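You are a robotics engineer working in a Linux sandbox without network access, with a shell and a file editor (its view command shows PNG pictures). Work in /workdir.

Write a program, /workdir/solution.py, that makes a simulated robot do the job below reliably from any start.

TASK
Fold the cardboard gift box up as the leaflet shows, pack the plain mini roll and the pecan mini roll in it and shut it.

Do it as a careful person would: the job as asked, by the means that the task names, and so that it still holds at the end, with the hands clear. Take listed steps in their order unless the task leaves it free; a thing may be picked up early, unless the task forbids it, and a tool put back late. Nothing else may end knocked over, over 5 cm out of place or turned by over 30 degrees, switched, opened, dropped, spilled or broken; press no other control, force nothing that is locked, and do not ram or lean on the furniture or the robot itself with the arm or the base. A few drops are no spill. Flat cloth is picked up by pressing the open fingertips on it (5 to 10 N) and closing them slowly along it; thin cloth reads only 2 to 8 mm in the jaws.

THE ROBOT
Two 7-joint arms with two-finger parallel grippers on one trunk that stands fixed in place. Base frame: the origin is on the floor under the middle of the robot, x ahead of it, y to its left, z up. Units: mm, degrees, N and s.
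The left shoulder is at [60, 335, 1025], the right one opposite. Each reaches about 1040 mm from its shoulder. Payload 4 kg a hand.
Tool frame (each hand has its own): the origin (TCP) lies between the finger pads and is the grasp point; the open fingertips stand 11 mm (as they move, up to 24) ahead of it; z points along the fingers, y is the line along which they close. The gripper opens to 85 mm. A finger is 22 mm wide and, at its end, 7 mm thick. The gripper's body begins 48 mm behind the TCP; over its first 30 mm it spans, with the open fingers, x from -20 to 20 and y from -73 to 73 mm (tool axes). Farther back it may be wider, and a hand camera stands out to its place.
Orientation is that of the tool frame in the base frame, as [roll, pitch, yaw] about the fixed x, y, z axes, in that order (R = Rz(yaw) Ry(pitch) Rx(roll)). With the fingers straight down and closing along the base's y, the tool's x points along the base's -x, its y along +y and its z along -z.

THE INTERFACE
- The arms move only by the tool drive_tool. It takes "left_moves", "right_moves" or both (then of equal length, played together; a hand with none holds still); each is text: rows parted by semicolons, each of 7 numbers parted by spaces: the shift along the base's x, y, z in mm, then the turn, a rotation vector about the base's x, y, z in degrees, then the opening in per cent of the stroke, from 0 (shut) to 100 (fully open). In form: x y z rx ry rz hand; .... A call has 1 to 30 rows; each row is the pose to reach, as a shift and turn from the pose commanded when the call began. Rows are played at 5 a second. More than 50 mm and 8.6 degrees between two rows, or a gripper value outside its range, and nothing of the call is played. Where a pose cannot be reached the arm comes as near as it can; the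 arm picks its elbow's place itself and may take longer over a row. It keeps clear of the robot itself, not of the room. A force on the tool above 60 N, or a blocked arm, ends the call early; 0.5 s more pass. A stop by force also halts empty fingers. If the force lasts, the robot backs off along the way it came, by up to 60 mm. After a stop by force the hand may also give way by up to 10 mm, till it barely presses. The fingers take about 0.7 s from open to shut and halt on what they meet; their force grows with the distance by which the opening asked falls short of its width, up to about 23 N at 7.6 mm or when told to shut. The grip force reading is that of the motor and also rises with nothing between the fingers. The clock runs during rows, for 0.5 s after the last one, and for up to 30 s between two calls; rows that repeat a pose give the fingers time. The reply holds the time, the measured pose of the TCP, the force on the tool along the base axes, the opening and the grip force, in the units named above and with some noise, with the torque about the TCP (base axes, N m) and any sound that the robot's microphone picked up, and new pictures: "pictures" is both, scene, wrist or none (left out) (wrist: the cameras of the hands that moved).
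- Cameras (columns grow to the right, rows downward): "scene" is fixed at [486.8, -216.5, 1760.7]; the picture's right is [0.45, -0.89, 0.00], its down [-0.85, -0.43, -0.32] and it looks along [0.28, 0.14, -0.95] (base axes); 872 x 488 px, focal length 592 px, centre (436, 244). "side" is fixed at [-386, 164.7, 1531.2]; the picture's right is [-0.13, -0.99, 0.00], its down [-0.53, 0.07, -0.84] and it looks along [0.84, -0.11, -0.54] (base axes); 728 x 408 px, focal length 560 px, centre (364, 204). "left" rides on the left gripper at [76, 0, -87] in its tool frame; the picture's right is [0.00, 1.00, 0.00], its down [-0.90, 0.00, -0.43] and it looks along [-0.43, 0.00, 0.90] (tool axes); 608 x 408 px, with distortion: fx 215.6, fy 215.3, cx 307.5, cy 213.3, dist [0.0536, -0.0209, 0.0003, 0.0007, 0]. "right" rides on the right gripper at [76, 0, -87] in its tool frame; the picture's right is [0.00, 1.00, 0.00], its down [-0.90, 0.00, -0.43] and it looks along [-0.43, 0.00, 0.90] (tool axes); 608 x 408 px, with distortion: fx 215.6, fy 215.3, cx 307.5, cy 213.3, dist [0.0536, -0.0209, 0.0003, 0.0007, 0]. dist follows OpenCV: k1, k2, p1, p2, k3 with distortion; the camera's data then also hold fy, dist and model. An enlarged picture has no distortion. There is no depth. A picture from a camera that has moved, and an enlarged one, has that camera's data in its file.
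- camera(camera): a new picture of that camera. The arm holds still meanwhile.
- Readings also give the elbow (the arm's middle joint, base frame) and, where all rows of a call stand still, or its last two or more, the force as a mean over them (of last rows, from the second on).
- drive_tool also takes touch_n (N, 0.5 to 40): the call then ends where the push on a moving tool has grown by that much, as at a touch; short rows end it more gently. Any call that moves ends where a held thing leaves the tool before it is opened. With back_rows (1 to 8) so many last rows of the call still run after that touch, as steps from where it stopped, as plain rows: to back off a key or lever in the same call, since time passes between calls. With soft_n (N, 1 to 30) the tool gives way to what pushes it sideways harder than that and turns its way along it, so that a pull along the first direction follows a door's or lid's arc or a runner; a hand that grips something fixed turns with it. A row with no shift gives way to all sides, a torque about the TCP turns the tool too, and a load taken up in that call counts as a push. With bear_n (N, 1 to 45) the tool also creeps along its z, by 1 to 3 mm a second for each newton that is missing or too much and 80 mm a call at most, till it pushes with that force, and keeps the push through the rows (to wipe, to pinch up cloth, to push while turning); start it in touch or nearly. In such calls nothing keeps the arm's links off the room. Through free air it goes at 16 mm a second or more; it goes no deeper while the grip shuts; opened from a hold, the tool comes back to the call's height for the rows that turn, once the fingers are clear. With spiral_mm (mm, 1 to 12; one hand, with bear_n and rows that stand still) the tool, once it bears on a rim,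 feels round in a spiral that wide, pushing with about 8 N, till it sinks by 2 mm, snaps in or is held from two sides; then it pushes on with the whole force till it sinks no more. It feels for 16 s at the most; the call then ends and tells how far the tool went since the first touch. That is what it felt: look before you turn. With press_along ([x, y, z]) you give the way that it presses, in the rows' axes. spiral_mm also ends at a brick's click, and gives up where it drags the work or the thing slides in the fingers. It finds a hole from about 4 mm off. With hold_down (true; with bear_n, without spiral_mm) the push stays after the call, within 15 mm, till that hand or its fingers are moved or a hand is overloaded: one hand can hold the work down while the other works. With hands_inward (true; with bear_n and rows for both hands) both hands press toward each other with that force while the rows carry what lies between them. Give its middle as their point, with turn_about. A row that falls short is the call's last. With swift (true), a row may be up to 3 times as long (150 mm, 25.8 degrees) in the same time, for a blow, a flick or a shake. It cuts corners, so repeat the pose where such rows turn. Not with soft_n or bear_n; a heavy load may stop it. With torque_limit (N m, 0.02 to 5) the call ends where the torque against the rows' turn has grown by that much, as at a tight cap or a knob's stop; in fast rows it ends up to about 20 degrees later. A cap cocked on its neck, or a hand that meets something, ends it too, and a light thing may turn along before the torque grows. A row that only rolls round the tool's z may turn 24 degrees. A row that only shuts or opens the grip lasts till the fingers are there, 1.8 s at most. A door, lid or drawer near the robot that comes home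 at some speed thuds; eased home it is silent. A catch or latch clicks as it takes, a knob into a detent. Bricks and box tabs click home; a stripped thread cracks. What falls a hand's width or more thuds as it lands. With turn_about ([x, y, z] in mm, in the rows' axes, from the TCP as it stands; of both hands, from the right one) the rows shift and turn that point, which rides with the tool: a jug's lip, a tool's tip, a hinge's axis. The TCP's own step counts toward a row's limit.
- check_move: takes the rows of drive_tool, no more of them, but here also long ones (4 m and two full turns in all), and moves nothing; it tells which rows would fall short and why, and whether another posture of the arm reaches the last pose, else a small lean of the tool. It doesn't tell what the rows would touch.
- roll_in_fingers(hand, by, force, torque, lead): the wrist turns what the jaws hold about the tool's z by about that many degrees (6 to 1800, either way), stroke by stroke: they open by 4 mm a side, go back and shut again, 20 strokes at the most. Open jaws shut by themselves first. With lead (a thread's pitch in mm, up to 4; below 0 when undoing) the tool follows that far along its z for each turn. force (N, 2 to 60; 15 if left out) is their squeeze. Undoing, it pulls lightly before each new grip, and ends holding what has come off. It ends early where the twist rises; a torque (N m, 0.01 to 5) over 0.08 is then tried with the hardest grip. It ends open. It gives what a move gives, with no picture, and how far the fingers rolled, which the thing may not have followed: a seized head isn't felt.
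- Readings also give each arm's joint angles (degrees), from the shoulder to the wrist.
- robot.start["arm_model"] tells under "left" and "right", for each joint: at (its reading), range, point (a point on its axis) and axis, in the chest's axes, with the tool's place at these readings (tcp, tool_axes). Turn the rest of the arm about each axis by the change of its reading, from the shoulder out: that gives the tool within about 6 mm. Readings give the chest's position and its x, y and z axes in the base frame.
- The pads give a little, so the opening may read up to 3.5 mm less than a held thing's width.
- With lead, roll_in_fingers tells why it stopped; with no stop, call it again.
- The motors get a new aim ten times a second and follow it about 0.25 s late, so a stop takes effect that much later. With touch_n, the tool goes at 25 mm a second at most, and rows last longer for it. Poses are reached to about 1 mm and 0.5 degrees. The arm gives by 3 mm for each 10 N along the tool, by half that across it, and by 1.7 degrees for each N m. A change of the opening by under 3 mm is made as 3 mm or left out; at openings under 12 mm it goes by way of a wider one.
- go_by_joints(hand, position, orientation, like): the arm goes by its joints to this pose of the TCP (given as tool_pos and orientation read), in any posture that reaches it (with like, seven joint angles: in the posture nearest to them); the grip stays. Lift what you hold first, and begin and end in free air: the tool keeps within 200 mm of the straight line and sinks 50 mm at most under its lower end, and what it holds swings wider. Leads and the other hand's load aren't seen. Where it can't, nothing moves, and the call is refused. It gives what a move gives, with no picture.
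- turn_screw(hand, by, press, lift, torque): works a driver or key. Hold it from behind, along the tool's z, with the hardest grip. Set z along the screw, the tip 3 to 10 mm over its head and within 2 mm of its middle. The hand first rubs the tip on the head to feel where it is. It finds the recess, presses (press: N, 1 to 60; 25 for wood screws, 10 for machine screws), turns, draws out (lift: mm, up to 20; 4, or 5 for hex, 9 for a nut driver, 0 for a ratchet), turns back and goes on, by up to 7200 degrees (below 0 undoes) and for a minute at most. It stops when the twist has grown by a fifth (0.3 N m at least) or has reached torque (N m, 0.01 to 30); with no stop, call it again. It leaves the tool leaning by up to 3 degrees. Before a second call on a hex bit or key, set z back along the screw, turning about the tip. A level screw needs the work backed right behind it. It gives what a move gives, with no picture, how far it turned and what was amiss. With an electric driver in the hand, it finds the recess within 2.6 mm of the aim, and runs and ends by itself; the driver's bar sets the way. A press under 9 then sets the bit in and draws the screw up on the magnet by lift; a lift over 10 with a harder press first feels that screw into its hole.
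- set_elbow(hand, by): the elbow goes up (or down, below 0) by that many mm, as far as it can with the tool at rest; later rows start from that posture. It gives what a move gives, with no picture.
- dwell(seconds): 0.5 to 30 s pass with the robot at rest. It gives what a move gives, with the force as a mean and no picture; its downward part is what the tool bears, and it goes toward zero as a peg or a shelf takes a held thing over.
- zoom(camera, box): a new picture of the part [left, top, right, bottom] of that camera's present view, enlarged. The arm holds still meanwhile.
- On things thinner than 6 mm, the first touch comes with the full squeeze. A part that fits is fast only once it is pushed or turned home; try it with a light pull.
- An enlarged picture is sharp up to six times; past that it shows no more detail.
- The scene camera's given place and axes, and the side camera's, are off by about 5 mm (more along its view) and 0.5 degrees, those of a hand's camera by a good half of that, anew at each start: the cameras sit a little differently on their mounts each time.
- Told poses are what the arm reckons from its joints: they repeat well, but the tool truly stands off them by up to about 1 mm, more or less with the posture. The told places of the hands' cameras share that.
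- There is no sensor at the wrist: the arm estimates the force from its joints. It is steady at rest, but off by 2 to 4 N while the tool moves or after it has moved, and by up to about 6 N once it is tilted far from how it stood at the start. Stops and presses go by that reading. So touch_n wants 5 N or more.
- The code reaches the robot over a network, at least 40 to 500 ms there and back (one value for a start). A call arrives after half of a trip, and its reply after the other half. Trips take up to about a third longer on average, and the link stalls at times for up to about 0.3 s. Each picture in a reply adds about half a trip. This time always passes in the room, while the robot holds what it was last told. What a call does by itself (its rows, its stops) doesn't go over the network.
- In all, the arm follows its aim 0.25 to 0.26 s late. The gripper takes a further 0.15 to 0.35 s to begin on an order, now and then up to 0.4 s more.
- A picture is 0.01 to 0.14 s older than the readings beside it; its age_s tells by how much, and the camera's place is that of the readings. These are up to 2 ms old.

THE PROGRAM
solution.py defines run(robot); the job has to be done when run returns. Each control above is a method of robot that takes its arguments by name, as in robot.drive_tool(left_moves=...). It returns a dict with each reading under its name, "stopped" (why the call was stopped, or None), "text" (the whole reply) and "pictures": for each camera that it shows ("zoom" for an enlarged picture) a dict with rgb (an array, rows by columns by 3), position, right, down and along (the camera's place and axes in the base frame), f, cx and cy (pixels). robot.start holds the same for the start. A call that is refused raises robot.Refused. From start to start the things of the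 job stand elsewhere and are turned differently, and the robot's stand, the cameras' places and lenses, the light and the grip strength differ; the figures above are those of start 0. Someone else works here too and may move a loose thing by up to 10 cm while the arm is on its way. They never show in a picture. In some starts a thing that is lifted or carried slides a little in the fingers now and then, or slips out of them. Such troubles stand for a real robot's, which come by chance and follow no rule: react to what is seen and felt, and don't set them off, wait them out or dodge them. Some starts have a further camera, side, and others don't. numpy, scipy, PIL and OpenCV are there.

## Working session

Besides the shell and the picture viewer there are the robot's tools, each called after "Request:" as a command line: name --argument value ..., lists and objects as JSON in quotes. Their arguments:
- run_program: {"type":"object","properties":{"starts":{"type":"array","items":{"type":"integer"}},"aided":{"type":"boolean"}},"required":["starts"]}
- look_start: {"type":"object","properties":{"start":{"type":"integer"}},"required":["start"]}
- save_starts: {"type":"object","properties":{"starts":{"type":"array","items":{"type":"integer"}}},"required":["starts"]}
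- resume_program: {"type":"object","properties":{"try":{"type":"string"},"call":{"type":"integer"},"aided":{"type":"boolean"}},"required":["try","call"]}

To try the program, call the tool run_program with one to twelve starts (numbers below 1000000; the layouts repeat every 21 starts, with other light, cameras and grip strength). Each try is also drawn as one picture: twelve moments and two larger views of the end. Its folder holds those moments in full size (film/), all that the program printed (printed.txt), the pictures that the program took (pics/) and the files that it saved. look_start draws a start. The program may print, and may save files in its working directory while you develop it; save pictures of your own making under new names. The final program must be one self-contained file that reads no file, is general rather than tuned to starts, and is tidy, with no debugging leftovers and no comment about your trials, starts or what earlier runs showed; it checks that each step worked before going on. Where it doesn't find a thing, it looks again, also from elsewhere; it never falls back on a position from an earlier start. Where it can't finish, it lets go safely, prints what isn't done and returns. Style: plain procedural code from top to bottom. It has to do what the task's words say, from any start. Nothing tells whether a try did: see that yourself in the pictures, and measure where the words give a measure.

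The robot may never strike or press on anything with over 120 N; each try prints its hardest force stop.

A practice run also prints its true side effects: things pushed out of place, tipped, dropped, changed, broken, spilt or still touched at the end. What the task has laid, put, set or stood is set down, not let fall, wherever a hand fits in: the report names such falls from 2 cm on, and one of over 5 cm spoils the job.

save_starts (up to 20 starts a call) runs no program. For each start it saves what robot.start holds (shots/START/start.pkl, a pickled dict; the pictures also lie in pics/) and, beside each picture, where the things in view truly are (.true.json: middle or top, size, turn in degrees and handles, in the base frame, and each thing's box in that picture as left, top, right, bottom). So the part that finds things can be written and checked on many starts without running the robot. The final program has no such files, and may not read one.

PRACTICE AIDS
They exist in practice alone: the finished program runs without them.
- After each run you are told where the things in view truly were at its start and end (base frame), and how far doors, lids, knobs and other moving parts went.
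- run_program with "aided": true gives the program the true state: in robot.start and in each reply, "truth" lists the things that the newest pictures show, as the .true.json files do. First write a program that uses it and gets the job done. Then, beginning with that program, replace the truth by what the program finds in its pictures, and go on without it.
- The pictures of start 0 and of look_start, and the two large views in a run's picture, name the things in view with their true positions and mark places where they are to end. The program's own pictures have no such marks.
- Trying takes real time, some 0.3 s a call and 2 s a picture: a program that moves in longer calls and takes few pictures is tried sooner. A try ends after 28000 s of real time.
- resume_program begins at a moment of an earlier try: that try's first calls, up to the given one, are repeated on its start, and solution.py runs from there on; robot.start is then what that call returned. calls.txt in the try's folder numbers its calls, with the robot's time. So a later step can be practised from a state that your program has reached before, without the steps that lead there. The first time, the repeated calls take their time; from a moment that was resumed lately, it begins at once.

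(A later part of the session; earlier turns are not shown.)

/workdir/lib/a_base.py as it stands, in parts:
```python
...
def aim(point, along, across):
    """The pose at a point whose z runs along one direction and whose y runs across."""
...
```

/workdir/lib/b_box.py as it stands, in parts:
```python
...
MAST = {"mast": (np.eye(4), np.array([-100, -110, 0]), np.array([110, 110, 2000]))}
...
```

```bash
cd /workdir; cat lib/f_ops.py lib/g_rolls.py
```

```text
# ---------------------------------------------------------------- folding
# Folded card springs back by about two fifths, so each panel is bent past its place and kept there a while.

def jaws(outer, inner, z):
    """Fingers down, with the faces of their pads at two places along the box and their tips at a height."""
    return aim((0, (outer + inner) / 2, z + tip(inner - outer)), -Z, Y), inner - outer


def placed(pose, strokes):
    return [[(pose @ part, opening) for part, opening in stroke] for stroke in strokes]


def raise_side(side):
    """Lift a side off the table by its edge with one pad, and bend it over."""
    name, s, length, peak = side + " side", SIDES[side], 49.3, 156

    def pad_at(reach, height, opening=70):
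        pose = shift(s * (84 + reach), 0, height) @ turn(Y, 3.5 * s) @ aim((0, 0, 0), -Z, s * X)
        return pose @ shift(0, -opening / 2, -tip(opening)), opening

    def pad_on(angle, opening=70, back=0):
        cos, sin = np.cos(np.radians(angle)), np.sin(np.radians(angle))
        radius = length if angle < 90 else length - 11
        below = np.interp(angle, [30, 60, 80], [4, 8, 11]) if angle < 90 else 0
        return pad_at(radius * cos + 1.5 * sin - 1 + back, 1.5 + radius * sin - 1.5 * cos - below, opening)

    start = state["folds"].get(name, 0)
    hand, (down, up, upright, over, away) = prepare([[
        [pad_at(length + 7, 6), pad_at(length + 7, -1.5), pad_at(length, -1.5)] if start < 25
        else [pad_at(length + 7, 8), pad_at(length * np.cos(np.radians(start)), length * np.sin(np.radians(start)) - 10)],
        [pad_on(angle) for angle in np.linspace(np.clip(start, 50, 75), 75, 4)],
        [pad_on(angle) for angle in (87, 95, 102)],
        [pad_on(104, opening) for opening in np.linspace(65, 15, 11)]
        + [pad_on(angle, 15) for angle in np.linspace(110, peak, 6)],
        [pad_on(angle, 15) for angle in np.linspace(peak, 100, 4)] + [pad_at(1, length + 8, 15)]]],
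        holds([(-45 * s, 0, CARD), (-25 * s, 45, CARD), (-25 * s, -45, CARD)]), 28, [(145 * s, 15), (145 * s, -15)])
    box, anchor = state["box"], measured(OTHER[hand])[:2, 3]
    inward = -s * box[:3, 0]
    for rise in [32] * (start < 8) + [24] * (start < 25):
        play(hand, down[:1])
        work(hand, *[pose for pose, _ in down[1:]], step=4)
        move(hand, *[shift(z=z) @ state["aim"][hand] for z in [0, 0, 0, 0, 0, 2, *range(4, rise, 3)]],
             bear_n=15, press_along=inward.tolist())
        say('bear', hand)
        state["aim"][hand] = shift(*(4 * inward)) @ state["aim"][hand]
    if start >= 25:
        play(hand, down)
    for stroke in (up, upright, over):
        state["box"] = shift(*(measured(OTHER[hand])[:2, 3] - anchor)) @ box
        play(hand, stroke)
        if stroke is not over:
            state["aim"][hand] = measured(hand)
    call("dwell", seconds=5)
    play(hand, away)
    state["folds"][name] = 89


def fold_ear(side, end):
    """Pinch an ear and turn it in."""
    s, e = SIDES[side], 1 if end == "back" else -1
    crease = np.array([84 * s, 58.2 * e, 0])

    def on_ear(angle, opening=0, outward=0):
        return turn(Z * s * e, angle, crease) @ pinch_at(crease + (outward * s, 36 * e, 33), X), opening

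    hand, (close, over, back) = prepare([[
        [on_ear(0, *step) for step in np.linspace((56, 14), (12, 1), 7)] + [on_ear(0, 12)],
        [on_ear(angle) for angle in np.linspace(0, 150, 20)],
        [on_ear(angle) for angle in np.linspace(150, 88, 9)] + [on_ear(88, 24)] * 3]],
        holds([(0, -130 * e, CARD), (-30 * s, -20 * e, CARD)]), 20, [(0, -130 * e)])
    play(hand, close)
    pinch(hand, "the ear")
    play(hand, over)
    call("dwell", seconds=4)
    play(hand, back)
    state["folds"]["%s %s ear" % (side, end)] = 88


# The two long strips: the way they lie, and how far their last crease and their edge are from the base.
STRIPS = {"front wall": (np.eye(4), 55.6, 101.9), "back wall": (HALF_TURN, 162.1, 204.3)}
STRIP_FOOT = np.array([0, -61.6, CARD / 2])


def start_strip(wall):
    """Take the tray by its other end and tip it, so that the table bends a strip up far enough to get under it."""
    side, _, length = STRIPS[wall]
    places = (-48, 48) if wall == "front wall" else (0, -35, 35)
    ways = [placed(side, [[(pinch_at((x, 58, 22), Y), 34)],
                          [(turn(X, angle, STRIP_FOOT * [1, 1, 0]) @ pinch_at((x, 58, 22), Y), 0)
                           for angle in np.linspace(0, 50, 10)]]) for x in places]
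    ground = [tuple(carry(side, (x, -55 - length, 0))[:2]) for x in (-40, 40)]
    hand, (down, tipping) = prepare(ways, ground=ground)
    play(hand, down)
    pinch(hand, "the tray")
    play(hand, tipping)
    call("dwell", seconds=4)
    play(hand, tipping[::-1] + down * 3)
    state["folds"][wall] = 20


def stand_up(wall, depth):
    """Strokes that push a strip upright with one pad and pinch it, so far below its edge."""
    side, _, length = STRIPS[wall]

    def behind_edge(angle, back=0, opening=42):
        y, z = -60.6 - back - length * np.cos(np.radians(angle)), length * np.sin(np.radians(angle))
        pose, opening = jaws(y, y + opening, z - np.interp(angle, (20, 40, 70, 89), (15, 22, 22, 15)))
        return turn(X, np.interp(angle, (20, 70), (30, 0)), np.array([0, y, z])) @ pose, opening

    start = state["folds"][wall]
    return placed(side, [
        [behind_edge(start, 28, 64)] + [behind_edge(angle, 0, opening) for angle, opening in np.linspace((start, 60), (89, 42), 12)],
        [jaws(-63.1, -63.1 + gap, length - below) for gap, below in np.linspace((38, 16), (15, 24), 4)]
        + [jaws(-63.1, -48.1, length - below) for below in np.linspace(24, depth, 4)]
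        + [(jaws(-61.6, -61.6, length - depth)[0], 15)]])


def crease_end(wall, low, tilt):
    """Stand a strip up, pinch its last panel and bend that in by swinging the strip out under it."""
    side, radius, length = STRIPS[wall]
    hinge = STRIP_FOOT + radius * Z

    def pinched(angle, lean, opening=0):
        way = carry(turn(X, 90 - angle, STRIP_FOOT), hinge) - hinge
        return shift(*way) @ turn(X, -lean, hinge) @ jaws(-61.6, -61.6, length - 28)[0], opening

    way = stand_up(wall, 28) + placed(side, [
        [pinched(*step) for step in np.linspace((90, 0), (low, tilt), 14)],
        [pinched(*step) for step in np.linspace((low, tilt), (44, tilt - 20), 5)] + [pinched(44, tilt - 20, 48)] * 3
        + [(pinched(44, tilt - 20)[0] @ shift(z=-34), 48)]])
    points = [(0, 48, CARD), (0, 55, CARD)] if wall == "front wall" else [(x, -22, CARD) for x in (0, -40, 40)]
    hand, (up, close, over, back) = prepare([placed(shift(x), way) for x in (-25, 25)], holds(points), 28)
    play(hand, up, close)
    pinch(hand, "the " + wall)
    play(hand, over)
    call("dwell", seconds=4)
    play(hand, back)
    state["folds"].update({wall: 44, "inner wall" if wall == "front wall" else "flap": tilt + 24})


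def lock_front():
    """Roll the inner wall over the ears between the jaws, and press on the wall's top till its tabs click home."""
    def on_face(front, top, inner, radius, outer=None):
        folds = {"front wall": front, "wall top": top, "inner wall": inner}
        point = carry(panel_pose("inner wall", folds), (0, -117.2 - radius, 0))
        face = point[1] + 1 - 3.5 * (1 + np.clip((180 - front - top - inner) / 20, -1, 1))
        return jaws(face - 48 if outer is None else outer, face, point[2])

    start = state["folds"]["front wall"]
    way = [[on_face(start - 14, 0, 44, 33)] + [on_face(front, 3, 50, 33) for front in np.linspace(start, 90, 6)],
           [on_face(90, *step) for step in np.linspace((5, 60, 33), (11, 95, 36), 5)],
           [on_face(90, *step) for step in np.linspace((12, 103, 37, -72), (13, 135, 42, -63), 7)],
           [jaws(-63, -63 + gap, z) for gap, z in np.linspace((24, 17), (14, 15), 4)] + [(jaws(-57, -57, 15)[0], 0)] * 4]
    locked = {"front wall": 90, "wall top": 86, "inner wall": 94}
    tops = [run for run in holds([(x, -56, 55) for x in (-55, 55)], locked) if abs(run[0][1, 1]) > 0.8]
    hand, way, (top,) = prepare([placed(shift(x), way) for x in (40, -40)], holds([(0, 48, CARD), (0, 55, CARD)]), 30,
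                                then=[(tops, -1)])
    play(hand, *way)
    state["folds"].update(locked)
    withdraw(OTHER[hand])
    clamp, clicks = state["aim"][hand], state["clicks"]
    grip(hand, 13)
    press_on(OTHER[hand], top, 28)
    say('press', OTHER[hand], hand)
    for _ in range(4):
        move(hand, shift(z=6) @ clamp)
        pinch(hand, "the front wall")
        move(hand, shift(z=-20) @ clamp, step=1.3, may_stop=True)
        call("dwell", seconds=2)
        say('shut', OTHER[hand], hand)
        move(hand, measured(hand))
        grip(hand, 13)
        say('loose', OTHER[hand], hand)
        if state["clicks"] >= clicks + 2:
            break
    grip(hand, 30)


def fold_wing(side):
    """One hand stands the lid up and clamps it while the other pushes a wing in."""
    s = SIDES[side]

    def pushing(angle, lean, clear=0):
        cos, sin = np.cos(np.radians(angle)), np.sin(np.radians(angle))
        normal, pose = np.array([s * sin, cos, 0]), turn(Y, s * lean) @ aim((0, 0, 0), -Z, Y)
        clear += CARD / 2 + abs(normal @ pose[:3, :2]) @ (PAD / 2, 7)
        radius = np.interp(angle, (0, 90, 170), (38, 31, 28))
        point = np.array([79.5 * s, 61.7, 120]) + radius * np.array([s * cos, -sin, 0]) + clear * normal
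        return shift(*point) @ pose @ shift(z=-tip(0))

    pushes = [[pose @ roll for pose in [pushing(0, lean, 14)] + [pushing(angle, lean) for angle in np.linspace(0, 168, 14)]]
              for lean in (30, 45) for roll in (np.eye(4), HALF_TURN)]
    way = stand_up("back wall", 60)
    clamp = way[-1][-1][0]
    leaning = [turn(X, -angle, STRIP_FOOT * [1, -1, 1]) @ clamp for angle in np.linspace(0, 34, 6)]
    way.append([(pose, 0) for pose in leaning] + [(leaning[-1], 44)] * 3 + [(leaning[-1] @ shift(z=-72), 44)])
    hand, (up, close, back), push = prepare([way], holds([(x, -22, CARD) for x in (0, 40 * s)]), 24, then=[(pushes, 1)])
    play(hand, up, close)
    pinch(hand, "the lid")
    nudge(hand, -2 * Z)
    state["folds"]["back wall"] = 90
    withdraw(OTHER[hand])
    travel(OTHER[hand], state["box"] @ hover(push[0]), 0)
    state["busy"].add(OTHER[hand])
    work(OTHER[hand], *push[:7]); say('mid', OTHER[hand], hand)
    work(OTHER[hand], *push[7:])
    call("dwell", seconds=5); say('peak', OTHER[hand], hand)
    work(OTHER[hand], *push[:6:-1])
    state["folds"][side + " wing"] = 92
    withdraw(OTHER[hand])
    play(hand, back)
    state["folds"]["back wall"] = 44


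def shut_lid():
    """With the jaws astride the lid's edge, push the lid over, tuck its flap in and press it home."""
    def on_card(panel, radius, back, slope, flap=0):
        pose = panel_pose(panel, {"back wall": back, "lid": 180 - back - slope, "flap": flap})
        return carry(pose, (0, PANELS[panel][1][1] + radius, 0))

    def behind(back, slope, lean, opening, off=0):
        angle = np.radians(min(slope, 90 + lean))
        point = on_card("lid", 113, back, slope) + (0, off + 15 * np.cos(angle), -15 * np.sin(angle))
        return turn(X, -lean, point) @ jaws(point[1] - opening, point[1], point[2])[0], opening

    def on_flap(back, slope, flap, opening):
        _, y, z = on_card("flap", 26, back, slope, flap)
        return jaws(y, y + opening, z)

    def on_lid(back, slope, front, lean=0):
        hinge = on_card("lid", 0, back, slope)
        point = np.array([0, front + 64, hinge[2] + (hinge[1] - front - 64) * np.tan(np.radians(slope))])
        return turn(X, -lean, point) @ jaws(front, *point[1:])[0], 64

    start, bent = state["folds"]["back wall"], state["folds"].get("lid", 0)
    way = [[behind(start, 180 - start - bent, 20, 66, 24)]
           + [behind(*step, 20, 62) for step in np.linspace((start, 180 - start - bent), (86, 84), 9)],
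           [behind(*step, 62) for step in np.linspace((88, 78, 20), (90, 48, 24), 6)] + [behind(90, 48, 24, 38)] * 3,
           [behind(90, *step, 38) for step in np.linspace((47, 18), (42, 0), 4)],
           [on_flap(*step) for step in np.linspace((88, 39, 62, 42), (85, 34, 72, 64), 6)],
           [on_flap(*step, 64) for step in np.linspace((83, 32, 76), (83, 23, 109), 9)],
           [on_lid(*step) for step in np.linspace((83, 21, -41.5), (85, 15, -45), 3)],
           [on_lid(*step) for step in np.linspace((85, 12, -50, 0), (90, -2.3, -60, 7), 6)]]
    corners = [[shift(x * s, -63, 52) @ turn(X, 22) @ turn(Y, s * aside) @ aim((-7 * s, -3, tip(0)), -Z, X) @ roll]
               for s in (-1, 1) for x in (40, 50) for aside in (30, 42) for roll in (np.eye(4), HALF_TURN)]
    hand, way = prepare([placed(shift(x), way) for x in (30, -30)], corners, 24)
    unloaded = force(hand)
    for stroke in way:
        for first in range(0, len(stroke), 3):
            play(hand, stroke[first:first + 3]); say('   holder', OTHER[hand])
            if np.linalg.norm(force(hand) - unloaded) > 26:
                raise Trouble("the lid sticks")
    state["folds"].update({"back wall": 90, "lid": 90, "flap": 90})
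    call("dwell", seconds=4); say('held', hand)
    nudge(hand, 15 * Z); say('up', hand)
    call('dwell', seconds=5); say('later', hand)


# ---------------------------------------------------------------- the rolls
# A roll's frame lies at its middle, with x along it.

ROLL_CORE = np.array([(x, 0, 0) for x in (-42, 0, 42)], float)


def note_roll(name, roll):
    """Remember where a roll lies, so that the hands and the carton keep off it."""
    state["blocks"][name] = (roll, -ROLL / 2, ROLL / 2)
    corners = carry(roll, ROLL / 2 * [(-1, -1, 0), (-1, 1, 0), (1, 1, 0), (1, -1, 0)])
    state["free"] = np.minimum(state["free"], distance_to(painted(cells(corners))))


def roll_grasp(grasp, opening):
    """The hand's pose on a roll, leaning across it and along it, as deep as the lower finger allows at an opening."""
    cross, along, spin = grasp
    short = max(-9, ((opening / 2 + 7) * abs(np.sin(np.radians(cross))) - 18.5) / np.cos(np.radians(cross)))
    return (turn(X, cross) @ shift(-along / 8, 0, short + PAD / 2 * abs(np.sin(np.radians(along))))
            @ turn(Y, along) @ aim((0, 0, tip(opening)), -Z, Y) @ turn(Z, spin))


def way_in(grasp):
    """The opening with which the fingers come down on a roll, and the way (roll frame) from which they come."""
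    return np.interp(abs(grasp[0]), (10, 30), (58, 50)), turn(X, grasp[0])[:3, 2]


def best_grasp(name, roll, crosses, alongs):
    """The cost, the hand and the grasp with which a roll is best picked up."""
    blocks = [block for block in obstacles() if block is not state["blocks"].get(name)]
    grasps = list(itertools.product(crosses, alongs, (0, 180)))
    runs = np.array([[shift(*(way_in(grasp)[1] * far)) @ roll_grasp(grasp, 37) for far in (0, 50)] for grasp in grasps])
    costs = np.array([strain(hand, roll @ runs, 50, blocks, reach=731) for hand in HANDS])
    side, k = np.unravel_index(np.argmin(costs + abs(np.array(grasps)) @ (1 / 8, 1 / 30, 0)), costs.shape)
    return costs[side, k], HANDS[side], grasps[k]


def squeeze(hand):
    """The grip force, as a mean of a few readings."""
    return np.mean([call("dwell", seconds=0.5)[hand + "_grip_force"] for _ in range(3)])


def pick_up(name, roll, hand, grasp):
    """Take a roll no harder than it takes to hold it, and raise it a little."""
    wide, way = way_in(grasp)
    before = shift(*(way * 50)) @ roll_grasp(grasp, wide)
    park(OTHER[hand])
    travel(hand, shift(z=25) @ roll @ before, wide)
    state["busy"].add(hand)
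    roll = check_roll(name, roll, hand)
    move(hand, roll @ before)
    move(hand, roll @ roll_grasp(grasp, wide), step=12)
    for last in (37.2, 36.2, 35.2, 34.2):
        for opening in last + np.array([6.6, 3.3, 0]):
            move(hand, *[roll @ roll_grasp(grasp, opening)] * 3, opening=opening)
        q = squeeze(hand)
        print('   grip %.1f'%opening, width(hand), q, force(hand))
        if q > 1.3:
            break
    nudge(hand, 10 * Z, step=4)
    q = squeeze(hand); print('   lifted', q)
    if q < 0.7:
        grip(hand, wide)
        raise Trouble("the fingers did not get the %s roll" % name)
    del state["blocks"][name]
    state["loads"][hand] = carry(np.linalg.inv(roll_grasp(grasp, 37)), ROLL_CORE)


def set_down(name, hand, pose, loose, opening, way):
    """Lower a roll to where the hand is to leave it, and draw the fingers off."""
    q = squeeze(hand); print('   carried', q)
    if q < 0.6:
        raise Trouble("the %s roll slipped out" % name)
    move(hand, shift(z=8) @ pose, step=20)
    move(hand, pose, step=4)
    print('   down', width(hand), force(hand))
    move(hand, *[loose] * 3, opening=opening)
    del state["loads"][hand]
    nudge(hand, 55 * way, step=15)


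def bring_nearer(name, roll):
    """Move a roll that is too far off to be taken from above to a nearer place on the table."""
    cost, hand, grasp = best_grasp(name, roll, np.arange(-42.5, 43, 2.5), range(-45, 46, 5))
    held, (wide, way_out) = roll_grasp(grasp, 37), way_in(grasp)
    if cost >= IMPOSSIBLE:
        raise Trouble("the %s roll is out of reach" % name)
    places = np.mgrid[-300:301:30, -300:301:30, -40:41:20].reshape(3, -1).T
    goals = shift(z=19) @ flat_pose(*(places + (*roll[:2, 3], yaw_of(roll))).T)
    room = np.minimum(look_up("free", carry(goals, ROLL_CORE)), look_up("inside", carry(goals, ROLL_CORE))).min(-1)
    costs = np.linalg.norm(places / (200, 200, 60), axis=1) + shortfall((room - 30) / 40)
    blocks = [block for block in obstacles() if block is not state["blocks"].get(name)]
    best = (IMPOSSIBLE, None)
    for k in np.argsort(costs):
        if costs[k] > best[0] - 0.3:
            break
        way = np.array(between(roll, goals[k], 25)) @ shift(z=10)
        cost = costs[k] + strain(hand, np.r_[way[len(way) // 2:], [goals[k]]] @ held, 50, blocks, reach=731)
        cost += shortfall((min(block_gap(carry(way, ROLL_CORE), block, 21) for block in blocks) - 10) / 20)
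        if cost < best[0]:
            later, _, again = best_grasp(name, goals[k], [0], (-15, 0, 15))
            best = min(best, (cost + later + abs(again[1]) / 30, goals[k]), key=lambda entry: entry[0])
    if best[1] is None:
        raise Trouble("there is no nearer place for the %s roll" % name)
    print('NEARER', hand, roll[:2,3], yaw_of(roll), '->', best[0], best[1][:2,3], yaw_of(best[1]), grasp)
    pick_up(name, roll, hand, grasp)
    pose = best[1] @ held
    move(hand, shift(z=max(10, (state["aim"][hand] - pose)[2, 3])) @ pose, step=14, swing=4)
    set_down(name, hand, pose, best[1] @ roll_grasp(grasp, 46), 46, best[1][:3, :3] @ way_out)
    note_roll(name, best[1])


def pack_roll(name, place):
    """Lay a roll in the carton, so far behind its middle."""
    for _ in range(3):
        roll = find_roll(name)
        cost, hand, grasp = best_grasp(name, roll, (0, -10, 10), range(-30, 31, 15))
        if cost < 4:
            break
        bring_nearer(name, roll)
        let_go()
    else:
        raise Trouble("the %s roll does not come within reach" % name)
    print('DIRECT', hand, cost, grasp)
    ways = [[[(shift(0, y, z) @ turn(Z, spin) @ roll_grasp(grasp, 37), 42)
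              for y, z in ((-25, 95), (place, 95), (place, CARD + 20))]] for spin in (0, 180)]
    (before, over, down), = [[pose for pose, _ in stroke] for stroke in arrange(ways, hands=[hand])["way"]]
    pick_up(name, roll, hand, grasp)
    nudge(hand, 58 * Z, step=15)
    travel(hand, state["box"] @ before)
    if not glance(hand):
        raise Trouble("the carton is not where it was")
    work(hand, over, step=20)
    set_down(name, hand, *[state["box"] @ down] * 2, 43, Z)
```

```bash
cd /workdir; cat lib/x_dev.py lib/y_cheat.py; echo ------; cat src/e40.py; echo -----; cat fake.py; echo ----; cat rec.py; echo -----; cat t_insp.py
```

```text
# ---------------------------------------------------------------- development aids
import builtins
np.set_printoptions(precision=1, suppress=True, linewidth=200)
LOG = open('log.txt', 'w')
def print(*a): builtins.print(*a, file=LOG, flush=True)
SHORT = {'left side':'LS','right side':'RS','left front ear':'LFE','right front ear':'RFE','left back ear':'LBE','right back ear':'RBE','front wall':'FW','wall top':'WT','inner wall':'IW','back wall':'BW','lid':'LID','flap':'FL','left wing':'LW','right wing':'RW'}
def truth():
    return {t['name'].replace('cardboard gift box','').replace('lid ','').strip():t for t in state['reply'].get('truth') or []}
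def tfolds():
    return {n:t['now'] for n,t in truth().items() if 'now' in t}
def tbox():
    T=truth(); M={'':(0,0),'back wall':(0,61.7),'front wall':(0,-61.6),'left side':(-84,0),'right side':(84,0)}
    A=[m for n,m in M.items() if n in T]; B=[T[n]['pivot' if n else 'centre'][:2] for n in M if n in T]
    A=np.array(A,float);B=np.array(B,float);A0=A-A.mean(0);B0=B-B.mean(0)
    a=np.degrees(np.arctan2((A0[:,0]*B0[:,1]-A0[:,1]*B0[:,0]).sum(),(A0*B0).sum())) if len(A)>2 else T['']['yaw']
    c=B.mean(0)-turn(Z,a)[:2,:2]@A.mean(0)
    return flat_pose(c[0],c[1],a)
def cheat():
    state['box']=tbox(); state['folds'].update(tfolds())
def say(tag,*hands):
    r=state['reply']; B=state['box']; T=truth(); out=[tag,'#%d'%state['calls']]
    for h in hands:
        m=measured(h)
        out.append('| %s%s e%s F%s w%.1f'%(h[0],carry(np.linalg.inv(B),m[:3,3]).round(),B[:3,:3].T@(m-state['aim'][h])[:3,3],B[:3,:3].T@force(h),width(h)))
    if '' in T:
        t=T['']; out.append('| box%s y%d t%d'%(carry(np.linalg.inv(B),t['centre']).round(),(t['yaw']-yaw_of(B)+180)%360-180,t['tilt']))
    seen=state.setdefault('said',{})
    for n,a in tfolds().items():
        if abs(a-seen.get(n,0))>1.2: out.append('%s=%.0f'%(SHORT[n],a)); seen[n]=a
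    print(*out)
_call=call
def call(control,**kw):
    r=_call(control,**kw); state['calls']+=1
    for l in r['text'].split('\n'):
        if l.startswith('heard') or 'out of reach' in l: print('   ',l[:200])
    if 'would meet' in r['text']:
        A,B=[balls(h,measured(h),width(h)) for h in HANDS]; D=np.linalg.norm(A[:,None]-B,axis=2)-RADII[:,None]-RADII
        print('    MEET',[(int(D.flat[k]),*map(int,np.unravel_index(k,D.shape))) for k in np.argsort(D,axis=None)[:4]],[round(posture(h,measured(h))[1][2]-r[h+'_elbow'][2]) for h in HANDS])
    if r.get('stopped'): print('    STOP',r['stopped'][:100])
    return r
def begin(robot,calls=0):
    state.update(robot=robot,reply=dict(robot.start),blocks={},folds={},busy=set(),calls=calls,clicks=0,lenses={},loads={})
    state['aim']={h:measured(h) for h in HANDS}
    state['opening']={h:min(85,width(h)) if width(h)>3.5 else 0 for h in HANDS}
def shot(*cams):
    for c in cams: call('camera',camera=c)

import pickle
_as_view=as_view
def as_view(picture,camera):
    v=_as_view(picture,camera)
    if state.get('record'):
        r={k:x for k,x in state['reply'].items() if k not in('pictures','truth','text')}
        p={**picture,'rgb':cv2.imencode('.png',picture['rgb'])[1]}
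        pickle.dump(dict(picture=p,camera=camera,reply=r,truth=truth(),box=state.get('box'),folds=dict(state['folds']),tag=state.get('tag'),lenses=dict(state['lenses']),loads=dict(state['loads'])),open('v%04d_%s.pkl'%(state['calls'],camera),'wb'))
    return v
def glance(hand):
    state['tag']='glance'; look(hand); old=state['box']
    if '' in truth(): state['box']=tbox()
    return True
def inspect():
    state['tag']='inspect'; look('scene'); seen=truth()
    pts=rim_points(state['folds'],30); mid=(pts.min(0)+pts.max(0))/2
    look_at(carry(state['box'],mid),300,wide=state['box'][:3,1]); state['reply']['truth']=[*[t for t in seen.values()],*state['reply']['truth']]; cheat(); say('seen')
def room(n):
    import pickle
    state.update(pickle.load(open('/workdir/my/rooms.pkl','rb'))[n])
STEPS=[(raise_side,'left'),(raise_side,'right'),(fold_ear,'left','front'),(fold_ear,'right','front'),(fold_ear,'left','back'),(fold_ear,'right','back'),
 (start_strip,'front wall'),(crease_end,'front wall',20,20),(lock_front,),(start_strip,'back wall'),(fold_wing,'left'),(fold_wing,'right'),(crease_end,'back wall',22,35),(pack_roll,'plain',35),(pack_roll,'pecan',-16),(shut_lid,)]
def steps(a,b=99):
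    for k,(f,*args) in list(enumerate(STEPS))[a:b]:
        print('==',k,f.__name__,*args,'#%d'%state['calls'])
        try: f(*args); let_go(); inspect()
        except Trouble as e: print('TROUBLE',e); return
def troll(name):
    t=truth().get(name+' mini roll') or state.setdefault('rolls',{})[name]; state.setdefault('rolls',{})[name]=t
    print('   roll',name,t['centre'],t['yaw'],t['tilt'])
    return shift(z=t['centre'][2]-TABLE)@flat_pose(*t['centre'][:2],t['yaw'])
def find_roll(name):
    state['tag']='find'; look('scene'); r=troll(name); look_at(r[:3,3],230); r=troll(name); note_roll(name,r); return r
def check_roll(name,roll,hand):
    state['tag']='check'; look(hand); r=troll(name)
    return r if r[:3,0]@roll[:3,0]>0 else r@HALF_TURN
------
def run(robot):
    begin(robot); cheat(); state['record']=True; state['tag']='start'
    views=[as_view(p,c) for c,p in robot.start['pictures'].items()]
    for n in ('plain','pecan'): troll(n)
    park('left'); park('right'); state['tag']='parked'
    views+=[look(c) for c in ('scene','side') if c in robot.start['pictures']]
    print(map_room(views),state['box'][:2,3],yaw_of(state['box'])); look('scene'); del state['box']; cheat()
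    for n in ('plain','pecan'): note_roll(n,troll(n))
    state['tag']='calib'
    for h in HANDS:
        vs=[]
        for k in range(3): vs.append(look_at(carry(state['box'],(0,45,0)),(300,230,230)[k],[h],vs))
        park(h)
    steps(0)
-----
import sys,pickle,runpy,time,numpy as np,os
from scipy.spatial.transform import Rotation as Rot
class Fake:
    class Refused(Exception): pass
    def __init__(s,n):
        s.start=pickle.load(open(f'/workdir/shots/{n}/start.pkl','rb')); s.r={k:v for k,v in s.start.items() if k!='pictures'}; s.n=0; s.t=0
        s.r['text']=''; s.r['stopped']=None
        import glob,json
        T={t['name']:t for f in glob.glob(f'/workdir/shots/{n}/pics/*.true.json') for t in (lambda d:d if isinstance(d,list) else d.get('things',d))(json.load(open(f)))}
        s.rolls={k:T[k+' mini roll'] for k in('plain','pecan')}
        for h in ('left','right'): s.r[h+'_elbow']=[0,0,3000]
    def drive_tool(s,**kw):
        s.n+=1
        for h in ('left','right'):
            if h+'_moves' in kw:
                R=np.array([[float(x) for x in r.split()] for r in kw[h+'_moves'].split(';')]); assert len(R)<=30
                A=np.vstack([np.zeros(7),R]); assert np.linalg.norm(np.diff(A[:,:3],axis=0),axis=1).max()<50
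                Q=Rot.from_rotvec(A[:,3:6],degrees=True); assert np.degrees((Q[1:]*Q[:-1].inv()).magnitude()).max()<8.6
                assert 0<=R[:,6].min() and R[:,6].max()<=100
                s.r[h+'_tool_pos']=list(s.r[h+'_tool_pos']+R[-1,:3]); s.r[h+'_orientation']=list((Q[-1]*Rot.from_euler('xyz',s.r[h+'_orientation'],degrees=True)).as_euler('xyz',degrees=True))
                s.r[h+'_grip_width']=max(3,R[-1,6]*.85); k=len(R); s.r[h+'_grip_force']=3
        s.t+=k*.2+.8; s.r['time']=s.t
        return dict(s.r)
    def dwell(s,seconds): s.t+=seconds; return dict(s.r)
    def camera(s,camera): return {**s.r,'pictures':{camera:s.start['pictures'][camera]}}
    def set_elbow(s,**kw): return dict(s.r)
LAY={0:(560.8,26.2,11.6),1:(534,-49,59.2),2:(637,271,52.1),3:(614,179,-163.4),4:(583,-18,-170.3),5:(642,236,158.4),6:(546,-10,-107.1),7:(532,-80,37.2),8:(606,230,-175.5),9:(453,-201,-27.8),10:(529,321,42.2),11:(402,-216,151.4),12:(559,88,93),13:(612,59,28.8),14:(439,-251,37.6),15:(645,218,-157),16:(577.8,218.5,-132.1),17:(582,95,68.8),18:(488,153,57.6),19:(697,270,47.4),20:(571,162,12.1)}
if __name__=='__main__':
    os.chdir('/tmp')
    for n in map(int,sys.argv[1:]):
        G={}; exec(compile(open('/workdir/solution.py').read(),'solution.py','exec'),G)
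        def cheat():
            if 'box' not in G['state']: G['state']['box']=G['flat_pose'](*LAY[n])
        G['cheat']=cheat; G['N']=n; G['say']=lambda *a:None; G['print']=print
        r=Fake(n); t=time.time()
        def troll(name):
            t=r.rolls[name]; b=G['state']['blocks'].get(name)
            return b[0] if b else G['shift'](z=27)@G['flat_pose'](*t['centre'][:2],t['yaw'])
        G['truth']=lambda:{}; r.r['truth']=r.start['truth']=[]
        G['troll']=troll; G['as_view']=G['_as_view']
        try: G['run'](r)
        except G['Trouble'] as e: print('TROUBLE',e)
        print('start',n,'calls',r.n,'sim',round(r.t),'cpu %.1f'%(time.time()-t))
----
"""Offline access to recorded views."""
import glob,pickle,os,sys,time
os.chdir('/tmp')
exec(''.join(open(f).read() for f in sorted(glob.glob('/workdir/lib/[a-w]_*.py'))))
_dev=open('/workdir/lib/x_dev.py').read()
exec(_dev[_dev.index('SHORT ='):_dev.index('def cheat')])
np.set_printoptions(precision=1, suppress=True, linewidth=200)
def say(*a): pass
def records(run):
    for f in sorted(glob.glob('/workdir/runs/%s/v*.pkl'%run)):
        d=pickle.load(open(f,'rb')); d['name']=f.split('/')[-1][1:-4]; yield d
def view_of(d):
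    state['reply']={**d['reply'],'truth':list(d['truth'].values())}; state['loads']=d.get('loads',{})
    return as_view({**d['picture'],'rgb':cv2.imdecode(d['picture']['rgb'],1)},d['camera'])
def reset():
    state.clear(); state.update(blocks={},folds={},lenses={},loads={},whites={},locked=False)
def off(box,true):
    return np.r_[carry(np.linalg.inv(true),box[:3,3])[:2],wrapped(yaw_of(box)-yaw_of(true))]
def draw(view,box,folds,scale=1):
    im=np.clip(view['rgb'][...,::-1],0,255).astype(np.uint8).copy(); im[view['clear']<.99]//=3
    for h in hulls(view,box,folds): cv2.polylines(im,[np.rint(h*16).astype(np.int32)],True,(0,0,255),1,cv2.LINE_AA,4)
    return cv2.resize(im,None,fx=scale,fy=scale,interpolation=cv2.INTER_AREA)
def sheet(ims,n=3,name='/tmp/sheet.png'):
    ims=[cv2.resize(i,ims[0].shape[1::-1]) for i in ims]
    while len(ims)%n: ims.append(ims[0]*0)
    cv2.imwrite(name,np.vstack([np.hstack(ims[i:i+n]) for i in range(0,len(ims),n)]))
def setup(R):
    reset()
    ok=map_room([view_of(d) for d in R if d['tag']=='parked'][:-1])
    C=[d for d in R if d['tag']=='calib']; S=[d for d in R if d['tag']=='parked' and d['camera']=='scene'][0]
    box,_,_,e=fit_carton([view_of(d) for d in C+[S]],state['box'],{},{},cameras=('left','right','scene'))
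    state['lenses']=e; state['box']=box; print('room',ok,off(box,C[0]['box']),e)
def true_of(*ds):
    state['reply']={'truth':[t for d in ds for t in d['truth'].values()]}
    return tbox(),tfolds()
-----
exec(open('/workdir/rec.py').read())
rng=np.random.default_rng(0); bad=[]
for run in sys.argv[2:]:
    R=list(records(run)); setup(R); known={}
    for i,d in enumerate(R):
        if d['tag']=='inspect' and d['camera']!='scene' and sys.argv[1] in 'im':
            tb,tf=true_of(R[i-1],d); sc,cl=view_of(R[i-1]),view_of(d); state['box']=d['box']; state['folds']=dict(d['folds'])
            state['locked']=d['folds'].get('wall top',0)>75 and tf.get('front wall',90)>80
            if sys.argv[1]=='m': state['box']=shift(*rng.uniform(-70,70,2))@state['box']@turn(Z,rng.uniform(-25,25))
            t=time.time(); ok=recognise(sc,cl); t=time.time()-t
            print(d['name'],ok,'%.2f %.2f'%(agreement(cl,state['box'],state['folds']),agreement(sc,state['box'],state['folds'])),off(state['box'],tb),' '.join('%s %.0f/%.0f'%(SHORT[n],state['folds'].get(n,0),a) for n,a in tf.items() if abs(a-state['folds'].get(n,0))>3),'%.1fs'%t)
            if not ok: bad.append(draw(cl,state['box'],state['folds']))
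            map_things([sc])
        if d['tag']=='glance' and sys.argv[1]=='g':
            tb,tf=true_of(d); v=view_of(d); state['folds']=dict(d['folds']); state['locked']=False; out=[]
            b,f=fit_carton([v],d['box'],state['folds'],doubts(3),4)[:2]; a=agreement(v,b,f)
            for k in range(5):
                w=unit(rng.normal(size=2))*rng.uniform(12,60); b2=shift(*w)@d['box']
                try: b2,f2=fit_carton([v],b2,state['folds'],doubts(3),4)[:2]; a2=agreement(v,b2,f2)
                except Trouble: a2=0
                if np.linalg.norm(off(b2,tb)[:2])>3.5: out.append(round(float(a2),2))
            print(d['name'],'%.2f'%a,off(b,tb),'moved',max(out,default=0))
            if a<.8: bad.append(draw(v,b,f))
if bad: sheet(bad[:6],2)
```

```bash
cd /workdir; cat t_rollpics.py; echo; cat t_rollcol.py; echo; cat t_room.py; ls runs/067_start0 | head -30; grep -il "someone" runs/*/*.txt | head; ls runs/083_start3 | grep -v pkl; cat runs/083_start3/printed.txt | tail -5
```

```text
exec(open('/workdir/rec.py').read())
ims=[]
for run in ('067_start0','067_start6','067_start16','067_start17'):
    reset()
    for d in records(run):
        v=view_of(d)
        for n in ('plain','pecan'):
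            t=d['truth'].get(n+' mini roll')
            if not t or d['camera']=='side' or t['centre'][2]<765: continue
            p,z=project(v,np.array(t['centre'])); r=int(v['f']*85/z)
            if z>400 and d['camera']!='scene' or sample(v['clear'],p[None,None])[0,0]<1 and d['camera']=='scene': continue
            M=np.array([[r/100,0,p[0]-r],[0,r/100,p[1]-r]])
            im=cv2.warpAffine(v['rgb'][...,::-1].astype(np.uint8),M,(200,200),flags=cv2.WARP_INVERSE_MAP|cv2.INTER_CUBIC)
            cv2.putText(im,run[9:]+' '+d['name'],(3,12),0,.4,(0,255,255)); ims.append(im)
print(len(ims)); sheet(ims[::max(1,len(ims)//24)][:30],6)

exec(open('/workdir/rec.py').read())
import json
np.set_printoptions(precision=2)
def stats(v,T,tag):
    L=np.log(v['rgb']+6); m=(v['blue']>-0.03)&(v['rgb'][...,2]>40); L=L-np.median(L[m],0)
    F=np.dstack([L[...,0]-L[...,1],L[...,2]-L[...,1],L[...,1]]).astype(np.float32); out=[]
    for n in('plain','pecan'):
        t=T.get(n+' mini roll')
        if not t: continue
        P=shift(z=t['centre'][2]-740)@flat_pose(*t['centre'][:2],t['yaw'])
        for part,xs in (('band',np.arange(-7,8,2)),('cake',np.r_[-52:-28:4,28:52:4])):
            pts=np.array([(x,21*np.sin(a),19*np.cos(a)) for x in xs for a in np.linspace(-.6,.6,7)])
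            p=project(v,carry(P,pts))[0][None]
            if sample(v['clear'],p).min()<1: continue
            s=sample(F,p)[0]; rows.setdefault((n,part,v['camera'] in HANDS),[]).append(np.median(s,0))
rows={}
for n in range(21):
    reset(); s=pickle.load(open(f'/workdir/shots/{n}/start.pkl','rb')); state['reply']=s
    T={t['name']:t for f in glob.glob(f'/workdir/shots/{n}/pics/*.true.json') for t in (lambda d:d if isinstance(d,list) else d.get('things',d))(json.load(open(f)))}
    for c in('scene','left','right'): stats(as_view(s['pictures'][c],c),T,n)
for run in ('067_start0','067_start6','067_start16','067_start17','083_start3','083_start12'):
    reset()
    for d in records(run):
        if d['camera'] in HANDS and d['tag']!='glance': stats(view_of(d),d['truth'],run)
for k,r in sorted(rows.items()): print(k,len(r),*np.percentile(r,[3,20,50,80,97],axis=0).T)

import pickle,sys,glob,time
from fake import LAY
exec(''.join(open(f).read() for f in sorted(glob.glob('/workdir/lib/[a-d]_*.py'))))
tiles=[]; rooms={}
for n in range(21):
    s=pickle.load(open(f'/workdir/shots/{n}/start.pkl','rb')); state.clear(); state['reply']=s; state['lenses']={}; t=time.time()
    views=[as_view(p,c) for c,p in s['pictures'].items()]
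    ok=map_room(views); B=state['box']; L=state.get('blocks',{}).get(('leaflet',66),[np.eye(4)])[0]
    print(n,ok,(B[:2,3]-LAY[n][:2]).round(),round((yaw_of(B)-LAY[n][2]+180)%360-180,1),'leaf',L[:2,3].round(),round(yaw_of(L)),'%.1fs'%(time.time()-t))
    im=sample(views[0]['rgb'],project(views[0],MAP)[0]).astype(np.uint8).copy()
    if ok:
        rooms[n]={k:state[k] for k in ('free','inside','blocks')}
        im[(state['free']>0)&(state['free']<6)]=(255,0,0); im[abs(state['inside'])<6]=(255,255,0)
        for k,b in state['blocks'].items():
            if k[0]=='wall': im[abs((MAP-b[0][:3,3])@b[0][:3,2])<4]=(255,0,255)
        cv2.polylines(im,[np.rint(cells(carry(L,LEAFLET[[0,2,5,3]]))).astype(np.int32)],True,(0,255,255))
    for name in PANELS: cv2.polylines(im,[np.rint(cells(carry(B,outline(name,{})))).astype(np.int32)],True,(0,255,0))
    im=im[::-1,::-1][20:,30:400].copy(); cv2.putText(im,str(n),(4,20),0,.7,(255,255,255),2); tiles.append(im)
pickle.dump(rooms,open('/workdir/my/rooms.pkl','wb'))
tiles+=[tiles[0]*0]*4
cv2.imwrite('/workdir/my/v1.png',np.vstack([np.hstack(tiles[i:i+5]) for i in range(0,25,5)])[...,::-1])
calls.txt
film
film.png
log.txt
pics
printed.txt
solution.py
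v0000_left.pkl
v0000_right.pkl
v0000_scene.pkl
v0000_side.pkl
v0009_scene.pkl
v0012_right.pkl
v0014_right.pkl
calls.txt
film
film.png
log.txt
pics
printed.txt
solution.py
```

```bash
cd /workdir; python - <<'E'
import re
s=open('lib/x_dev.py').read()
s=s.replace("state.update(robot=robot,reply=dict(robot.start),blocks={},","state.update(robot=robot,reply=dict(robot.start),whites={},locked=False,blocks=dict(MAST),")
open('lib/x_dev.py','w').write(s)
s=open('rec.py').read()
s=s.replace("state['loads']=d.get('loads',{})","state['loads']={h:(p if p.shape==(4,4) else aim(p[1],np.cross(p[2]-p[0],Y),Y)) for h,p in d.get('loads',{}).items()}")
open('rec.py','w').write(s)
E
python t_rollpics.py
```

```text
39
```

View /tmp/sheet.png

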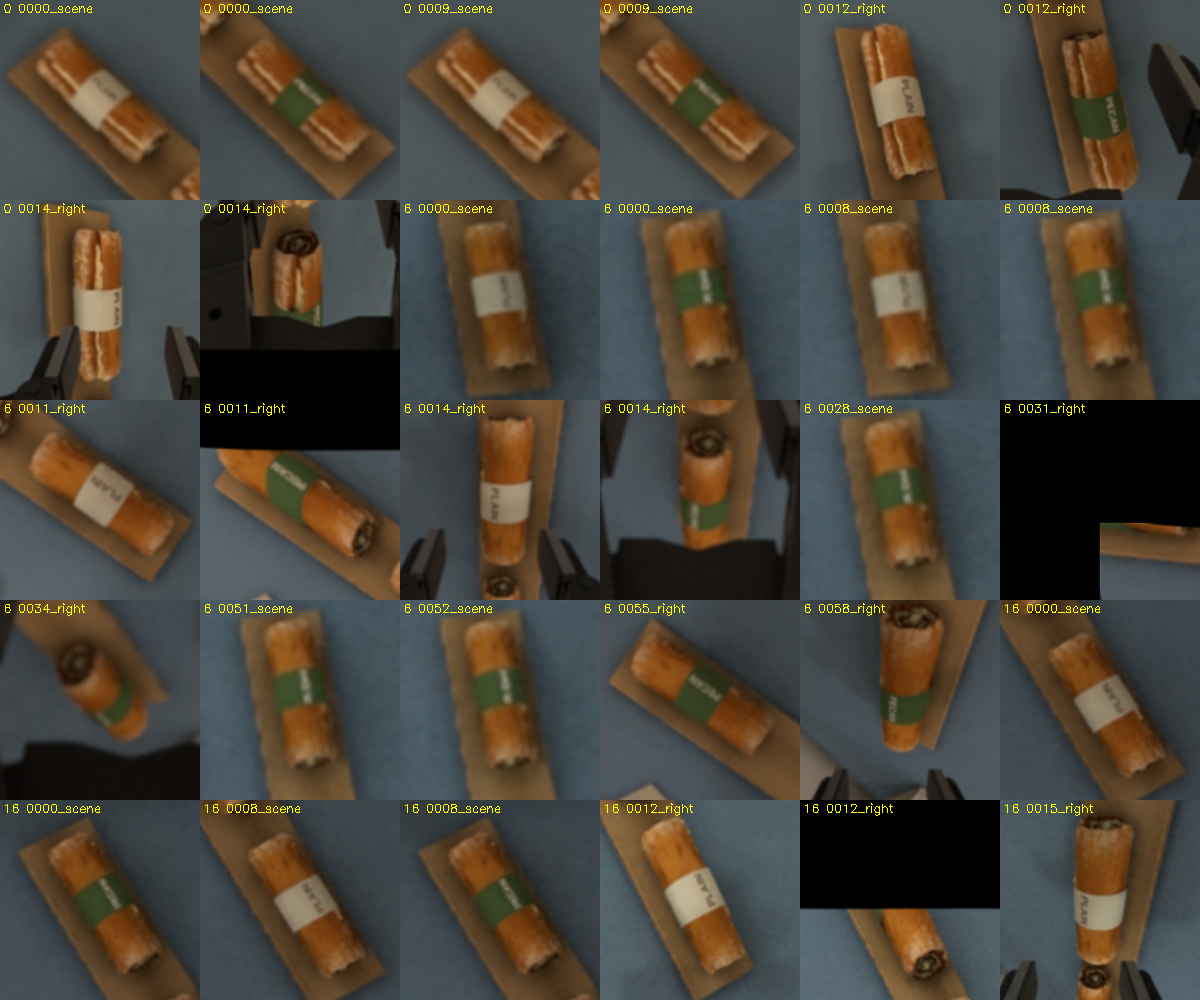

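```bash
cd /workdir; python t_insp.py g 083_start3 083_start11 083_start12
```

```text
room True [-1.1 -1.  -0.4] {'left': array([ 0.3, -3. , -1.2,  0.1, -0.2,  0.1]), 'right': array([-2.5,  2.2,  4.6,  0.1, -0.3, -0.1]), 'scene': array([ 2.1,  0.2,  3.6,  0. , -0.6, -0.1])}
0045_right 0.97 [-0.2 -0.3  0.1] moved 0.92
0053_left 0.94 [-1.3  1.2  0.3] moved 0.83
0075_right 0.96 [ 0.7 -1.8  0.1] moved 0.88
0082_left 0.98 [-0.9  0.8 -0. ] moved 0.56
0104_right 0.98 [ 0.4 -1.7  0.1] moved 0.17
0111_left 0.97 [-1.8 -1.3 -0.2] moved 0.03
0129_right 0.98 [ 0.7 -1.5  0.2] moved 0.96
0136_left 0.92 [-0.4 -0.  -0.4] moved 0.06
0153_left 0.91 [-1.9 -2.1 -0.1] moved 0.54
0168_left 0.98 [ 0.  -1.5  0.3] moved 0.47
0174_right 0.96 [ 0.5 -0.8  0. ] moved 0.9
0191_left 0.83 [-0.4  0.2 -0.1] moved 0.77
0198_right 0.93 [ 2.3 -0.6  0. ] moved 0.51
0215_left 0.98 [-1.5 -1.3  0.1] moved 0.23
0231_right 0.94 [1.6 0.9 0.3] moved 0.92
0237_left 0.98 [-1.5 -1.1  0.2] moved 0.96
0256_left 0.97 [-1.9 -2.   0.4] moved 0.2
0272_right 0.97 [ 0.4 -0.4  0.5] moved 0.19
0279_left 0.96 [-1.1 -0.4 -0.4] moved 0.4Traceback (most recent call last):
  File "/workdir/t_insp.py", line 16, in <module>
    b,f=fit_carton([v],d['box'],state['folds'],doubts(3),4)[:2]; a=agreement(v,b,f)
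        ~~~~~~~~~~^^^^^^^^^^^^^^^^^^^^^^^^^^^^^^^^^^^^^^^^^
  File "<string>", line 785, in fit_carton
  File "<string>", line 744, in match_edges
  File "<string>", line 738, in silhouette
Trouble: the carton is out of sight
```

```bash
cd /workdir; python t_insp.py m 083_start3 083_start12
```

```text
room True [-1.1 -1.  -0.4] {'left': array([ 0.3, -3. , -1.2,  0.1, -0.2,  0.1]), 'right': array([-2.5,  2.2,  4.6,  0.1, -0.3, -0.1]), 'scene': array([ 2.1,  0.2,  3.6,  0. , -0.6, -0.1])}
0071_left True 0.92 0.98 [-1.8  0.2  0.1] RFE 6/-0 IW 4/-0 LBE -0/-10 LFE -0/-10 4.7s
0100_left False 0.28 0.17 [ 32.1 -45.7  18.2] RFE 80/-14 IW 80/-0 RS 100/86 FW 71/0 RBE 0/-14 BW 11/0 LS -0/84 LFE 93/-10 4.8s
0125_left False 0.60 0.46 [-21.  -35.6   0.9] RFE 10/-14 IW 101/-0 RS 57/86 FW 21/0 RBE -0/-14 LS 108/85 LBE 50/-10 4.7s
0150_left False 0.41 0.23 [-33.4 -26.8 -13. ] RFE 0/87 IW 101/-0 RS -0/86 FW 20/0 BW 13/-0 LS 103/85 LBE -0/-10 RW 50/0 4.8s
0166_left False 0.55 0.29 [-10.1  52.1   2.6] RFE 10/87 RS 71/86 IW 9/-0 FW 7/0 LFE -0/87 LS 93/85 LBE 80/-10 LID 88/0 4.6s
0188_left False 0.48 0.51 [ 39.3 -29.3   8. ] RS 40/86 IW 44/0 FW 69/0 LBE 10/88 BW 17/-0 LFE 62/87 LS 15/85 4.9s
0213_left True 0.97 0.99 [-2.6 -1.9  0.1] RFE 50/87 LBE 60/88 5.0s
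0227_left False 0.58 0.42 [23.  -9.3  5.2] IW 54/1 RS 40/86 FW 8/24 LBE 43/88 BW 6/0 LFE 10/86 LS 46/85 4.7s
0253_left True 0.91 0.88 [-2.7  0.7  0.4] IW 40/43 RFE 11/87 RS 82/86 RBE 0/88 4.7s
0268_left False 0.52 0.54 [-12.2 -44.9   6.6] RS 67/86 RBE 0/88 IW 40/43 LS 102/86 FW 78/44 5.0s
0322_left False 0.64 0.66 [ -5.8 -41.   -2.1] RS 83/87 RFE 101/88 RBE 11/87 IW 90/71 WT 86/34 LBE -0/87 FW 97/41 BW 12/-0 4.9s
0337_left True 0.99 0.99 [-2.4  0.3  0.1]  1.6s
0350_left False 0.69 0.53 [-19.4 -34.9  -0.1] IW 90/52 RFE 92/87 WT 34/30 FW 90/37 RS 60/86 RBE 0/87 BW 19/0 LFE 76/87 LS 104/85 LID 14/1 5.2s
0366_left True 0.98 0.99 [ 1.6 -3.5 -0.2] FW 40/37 1.7s
room True [ 0.  -1.8  0.1] {'left': array([-0.1,  2.3,  1.2,  0. , -0. , -0.1]), 'right': array([ 2.9,  1.1, -4.4, -0.2, -0.2, -0.1]), 'scene': array([ 0.2, -0.4,  1.9, -0.1, -0.1,  0.1])}
0073_left True 0.90 0.94 [-0.2 -2.5  0. ] LBE -0/-13 LFE -0/-13 1.6s
0103_left False 0.71 0.26 [-20.6 -29.   -0.1] RBE 0/-13 RS 57/86 BW 15/0 RFE 50/-13 LS 109/86 LBE 40/-13 FW 25/0 LFE 20/-13 IW 91/-0 5.0s
0129_left False 0.59 0.46 [16.9 15.4 -0.5] RW 98/0 RS 105/86 RFE 30/-13 LS 63/86 LFE 19/88 LBE -0/-13 FW 20/0 IW 11/-0 5.0s
0156_left False 0.52 0.30 [22.1 44.2 -3.6] RW 103/0 RBE -0/-13 RS 108/86 LS 55/86 LFE 17/88 LBE -0/-13 LID 58/0 FW 19/0 5.0s
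0185_left True 0.97 0.98 [-0.2 -2.7 -0. ] RW 7/0 RFE 60/87 4.9s
0214_left False 0.62 0.64 [ -2.5 -14.8  -2.2] RW 102/0 RBE 10/87 RS 84/87 RFE 31/87 BW 6/0 IW 88/0 4.9s
0232_left True 0.93 0.98 [ 0.3 -3.5  0.1] RW 38/0 RBE 60/87 RFE 31/87 LFE 22/87 5.0s
0250_left True 0.98 0.99 [ 0.9 -3.8  0.3] FL 5/0 LW 8/0 FW 19/23 1.6s
0264_left False 0.40 0.26 [ 2.  50.6 -0.3] FL 15/0 LW 78/0 LID 85/0 RW 90/0 RBE -0/87 RFE -0/86 4.9s
0290_left False 0.28 0.17 [-30.9  63.1  12.6] FL 60/0 LW 100/0 LID 91/-0 RW 30/0 LS 108/86 RBE 0/87 IW 0/44 RS 48/86 FW 32/44 RFE 27/87 5.1s
0333_left False 0.47 0.30 [-0.4 46.2 -0.2] FL 100/0 LID 81/0 LW 90/0 RW 88/0 WT 86/82 3.9s
0347_left False 0.78 0.85 [ 1.5  0.1 -0.1] FL 14/0 LID 39/-0 LW 58/0 RW 59/0 BW -0/19 4.3s
0364_left True 0.96 0.99 [1.2 1.  0.1] LID 27/-0 BW 1/19 RW 11/0 3.6s
0403_right True 0.99 0.99 [ 0.5 -1.5  0.5]  1.0s
0419_left True 0.97 0.99 [1.  0.5 0.2] LID 13/0 BW 34/42 3.7s
```

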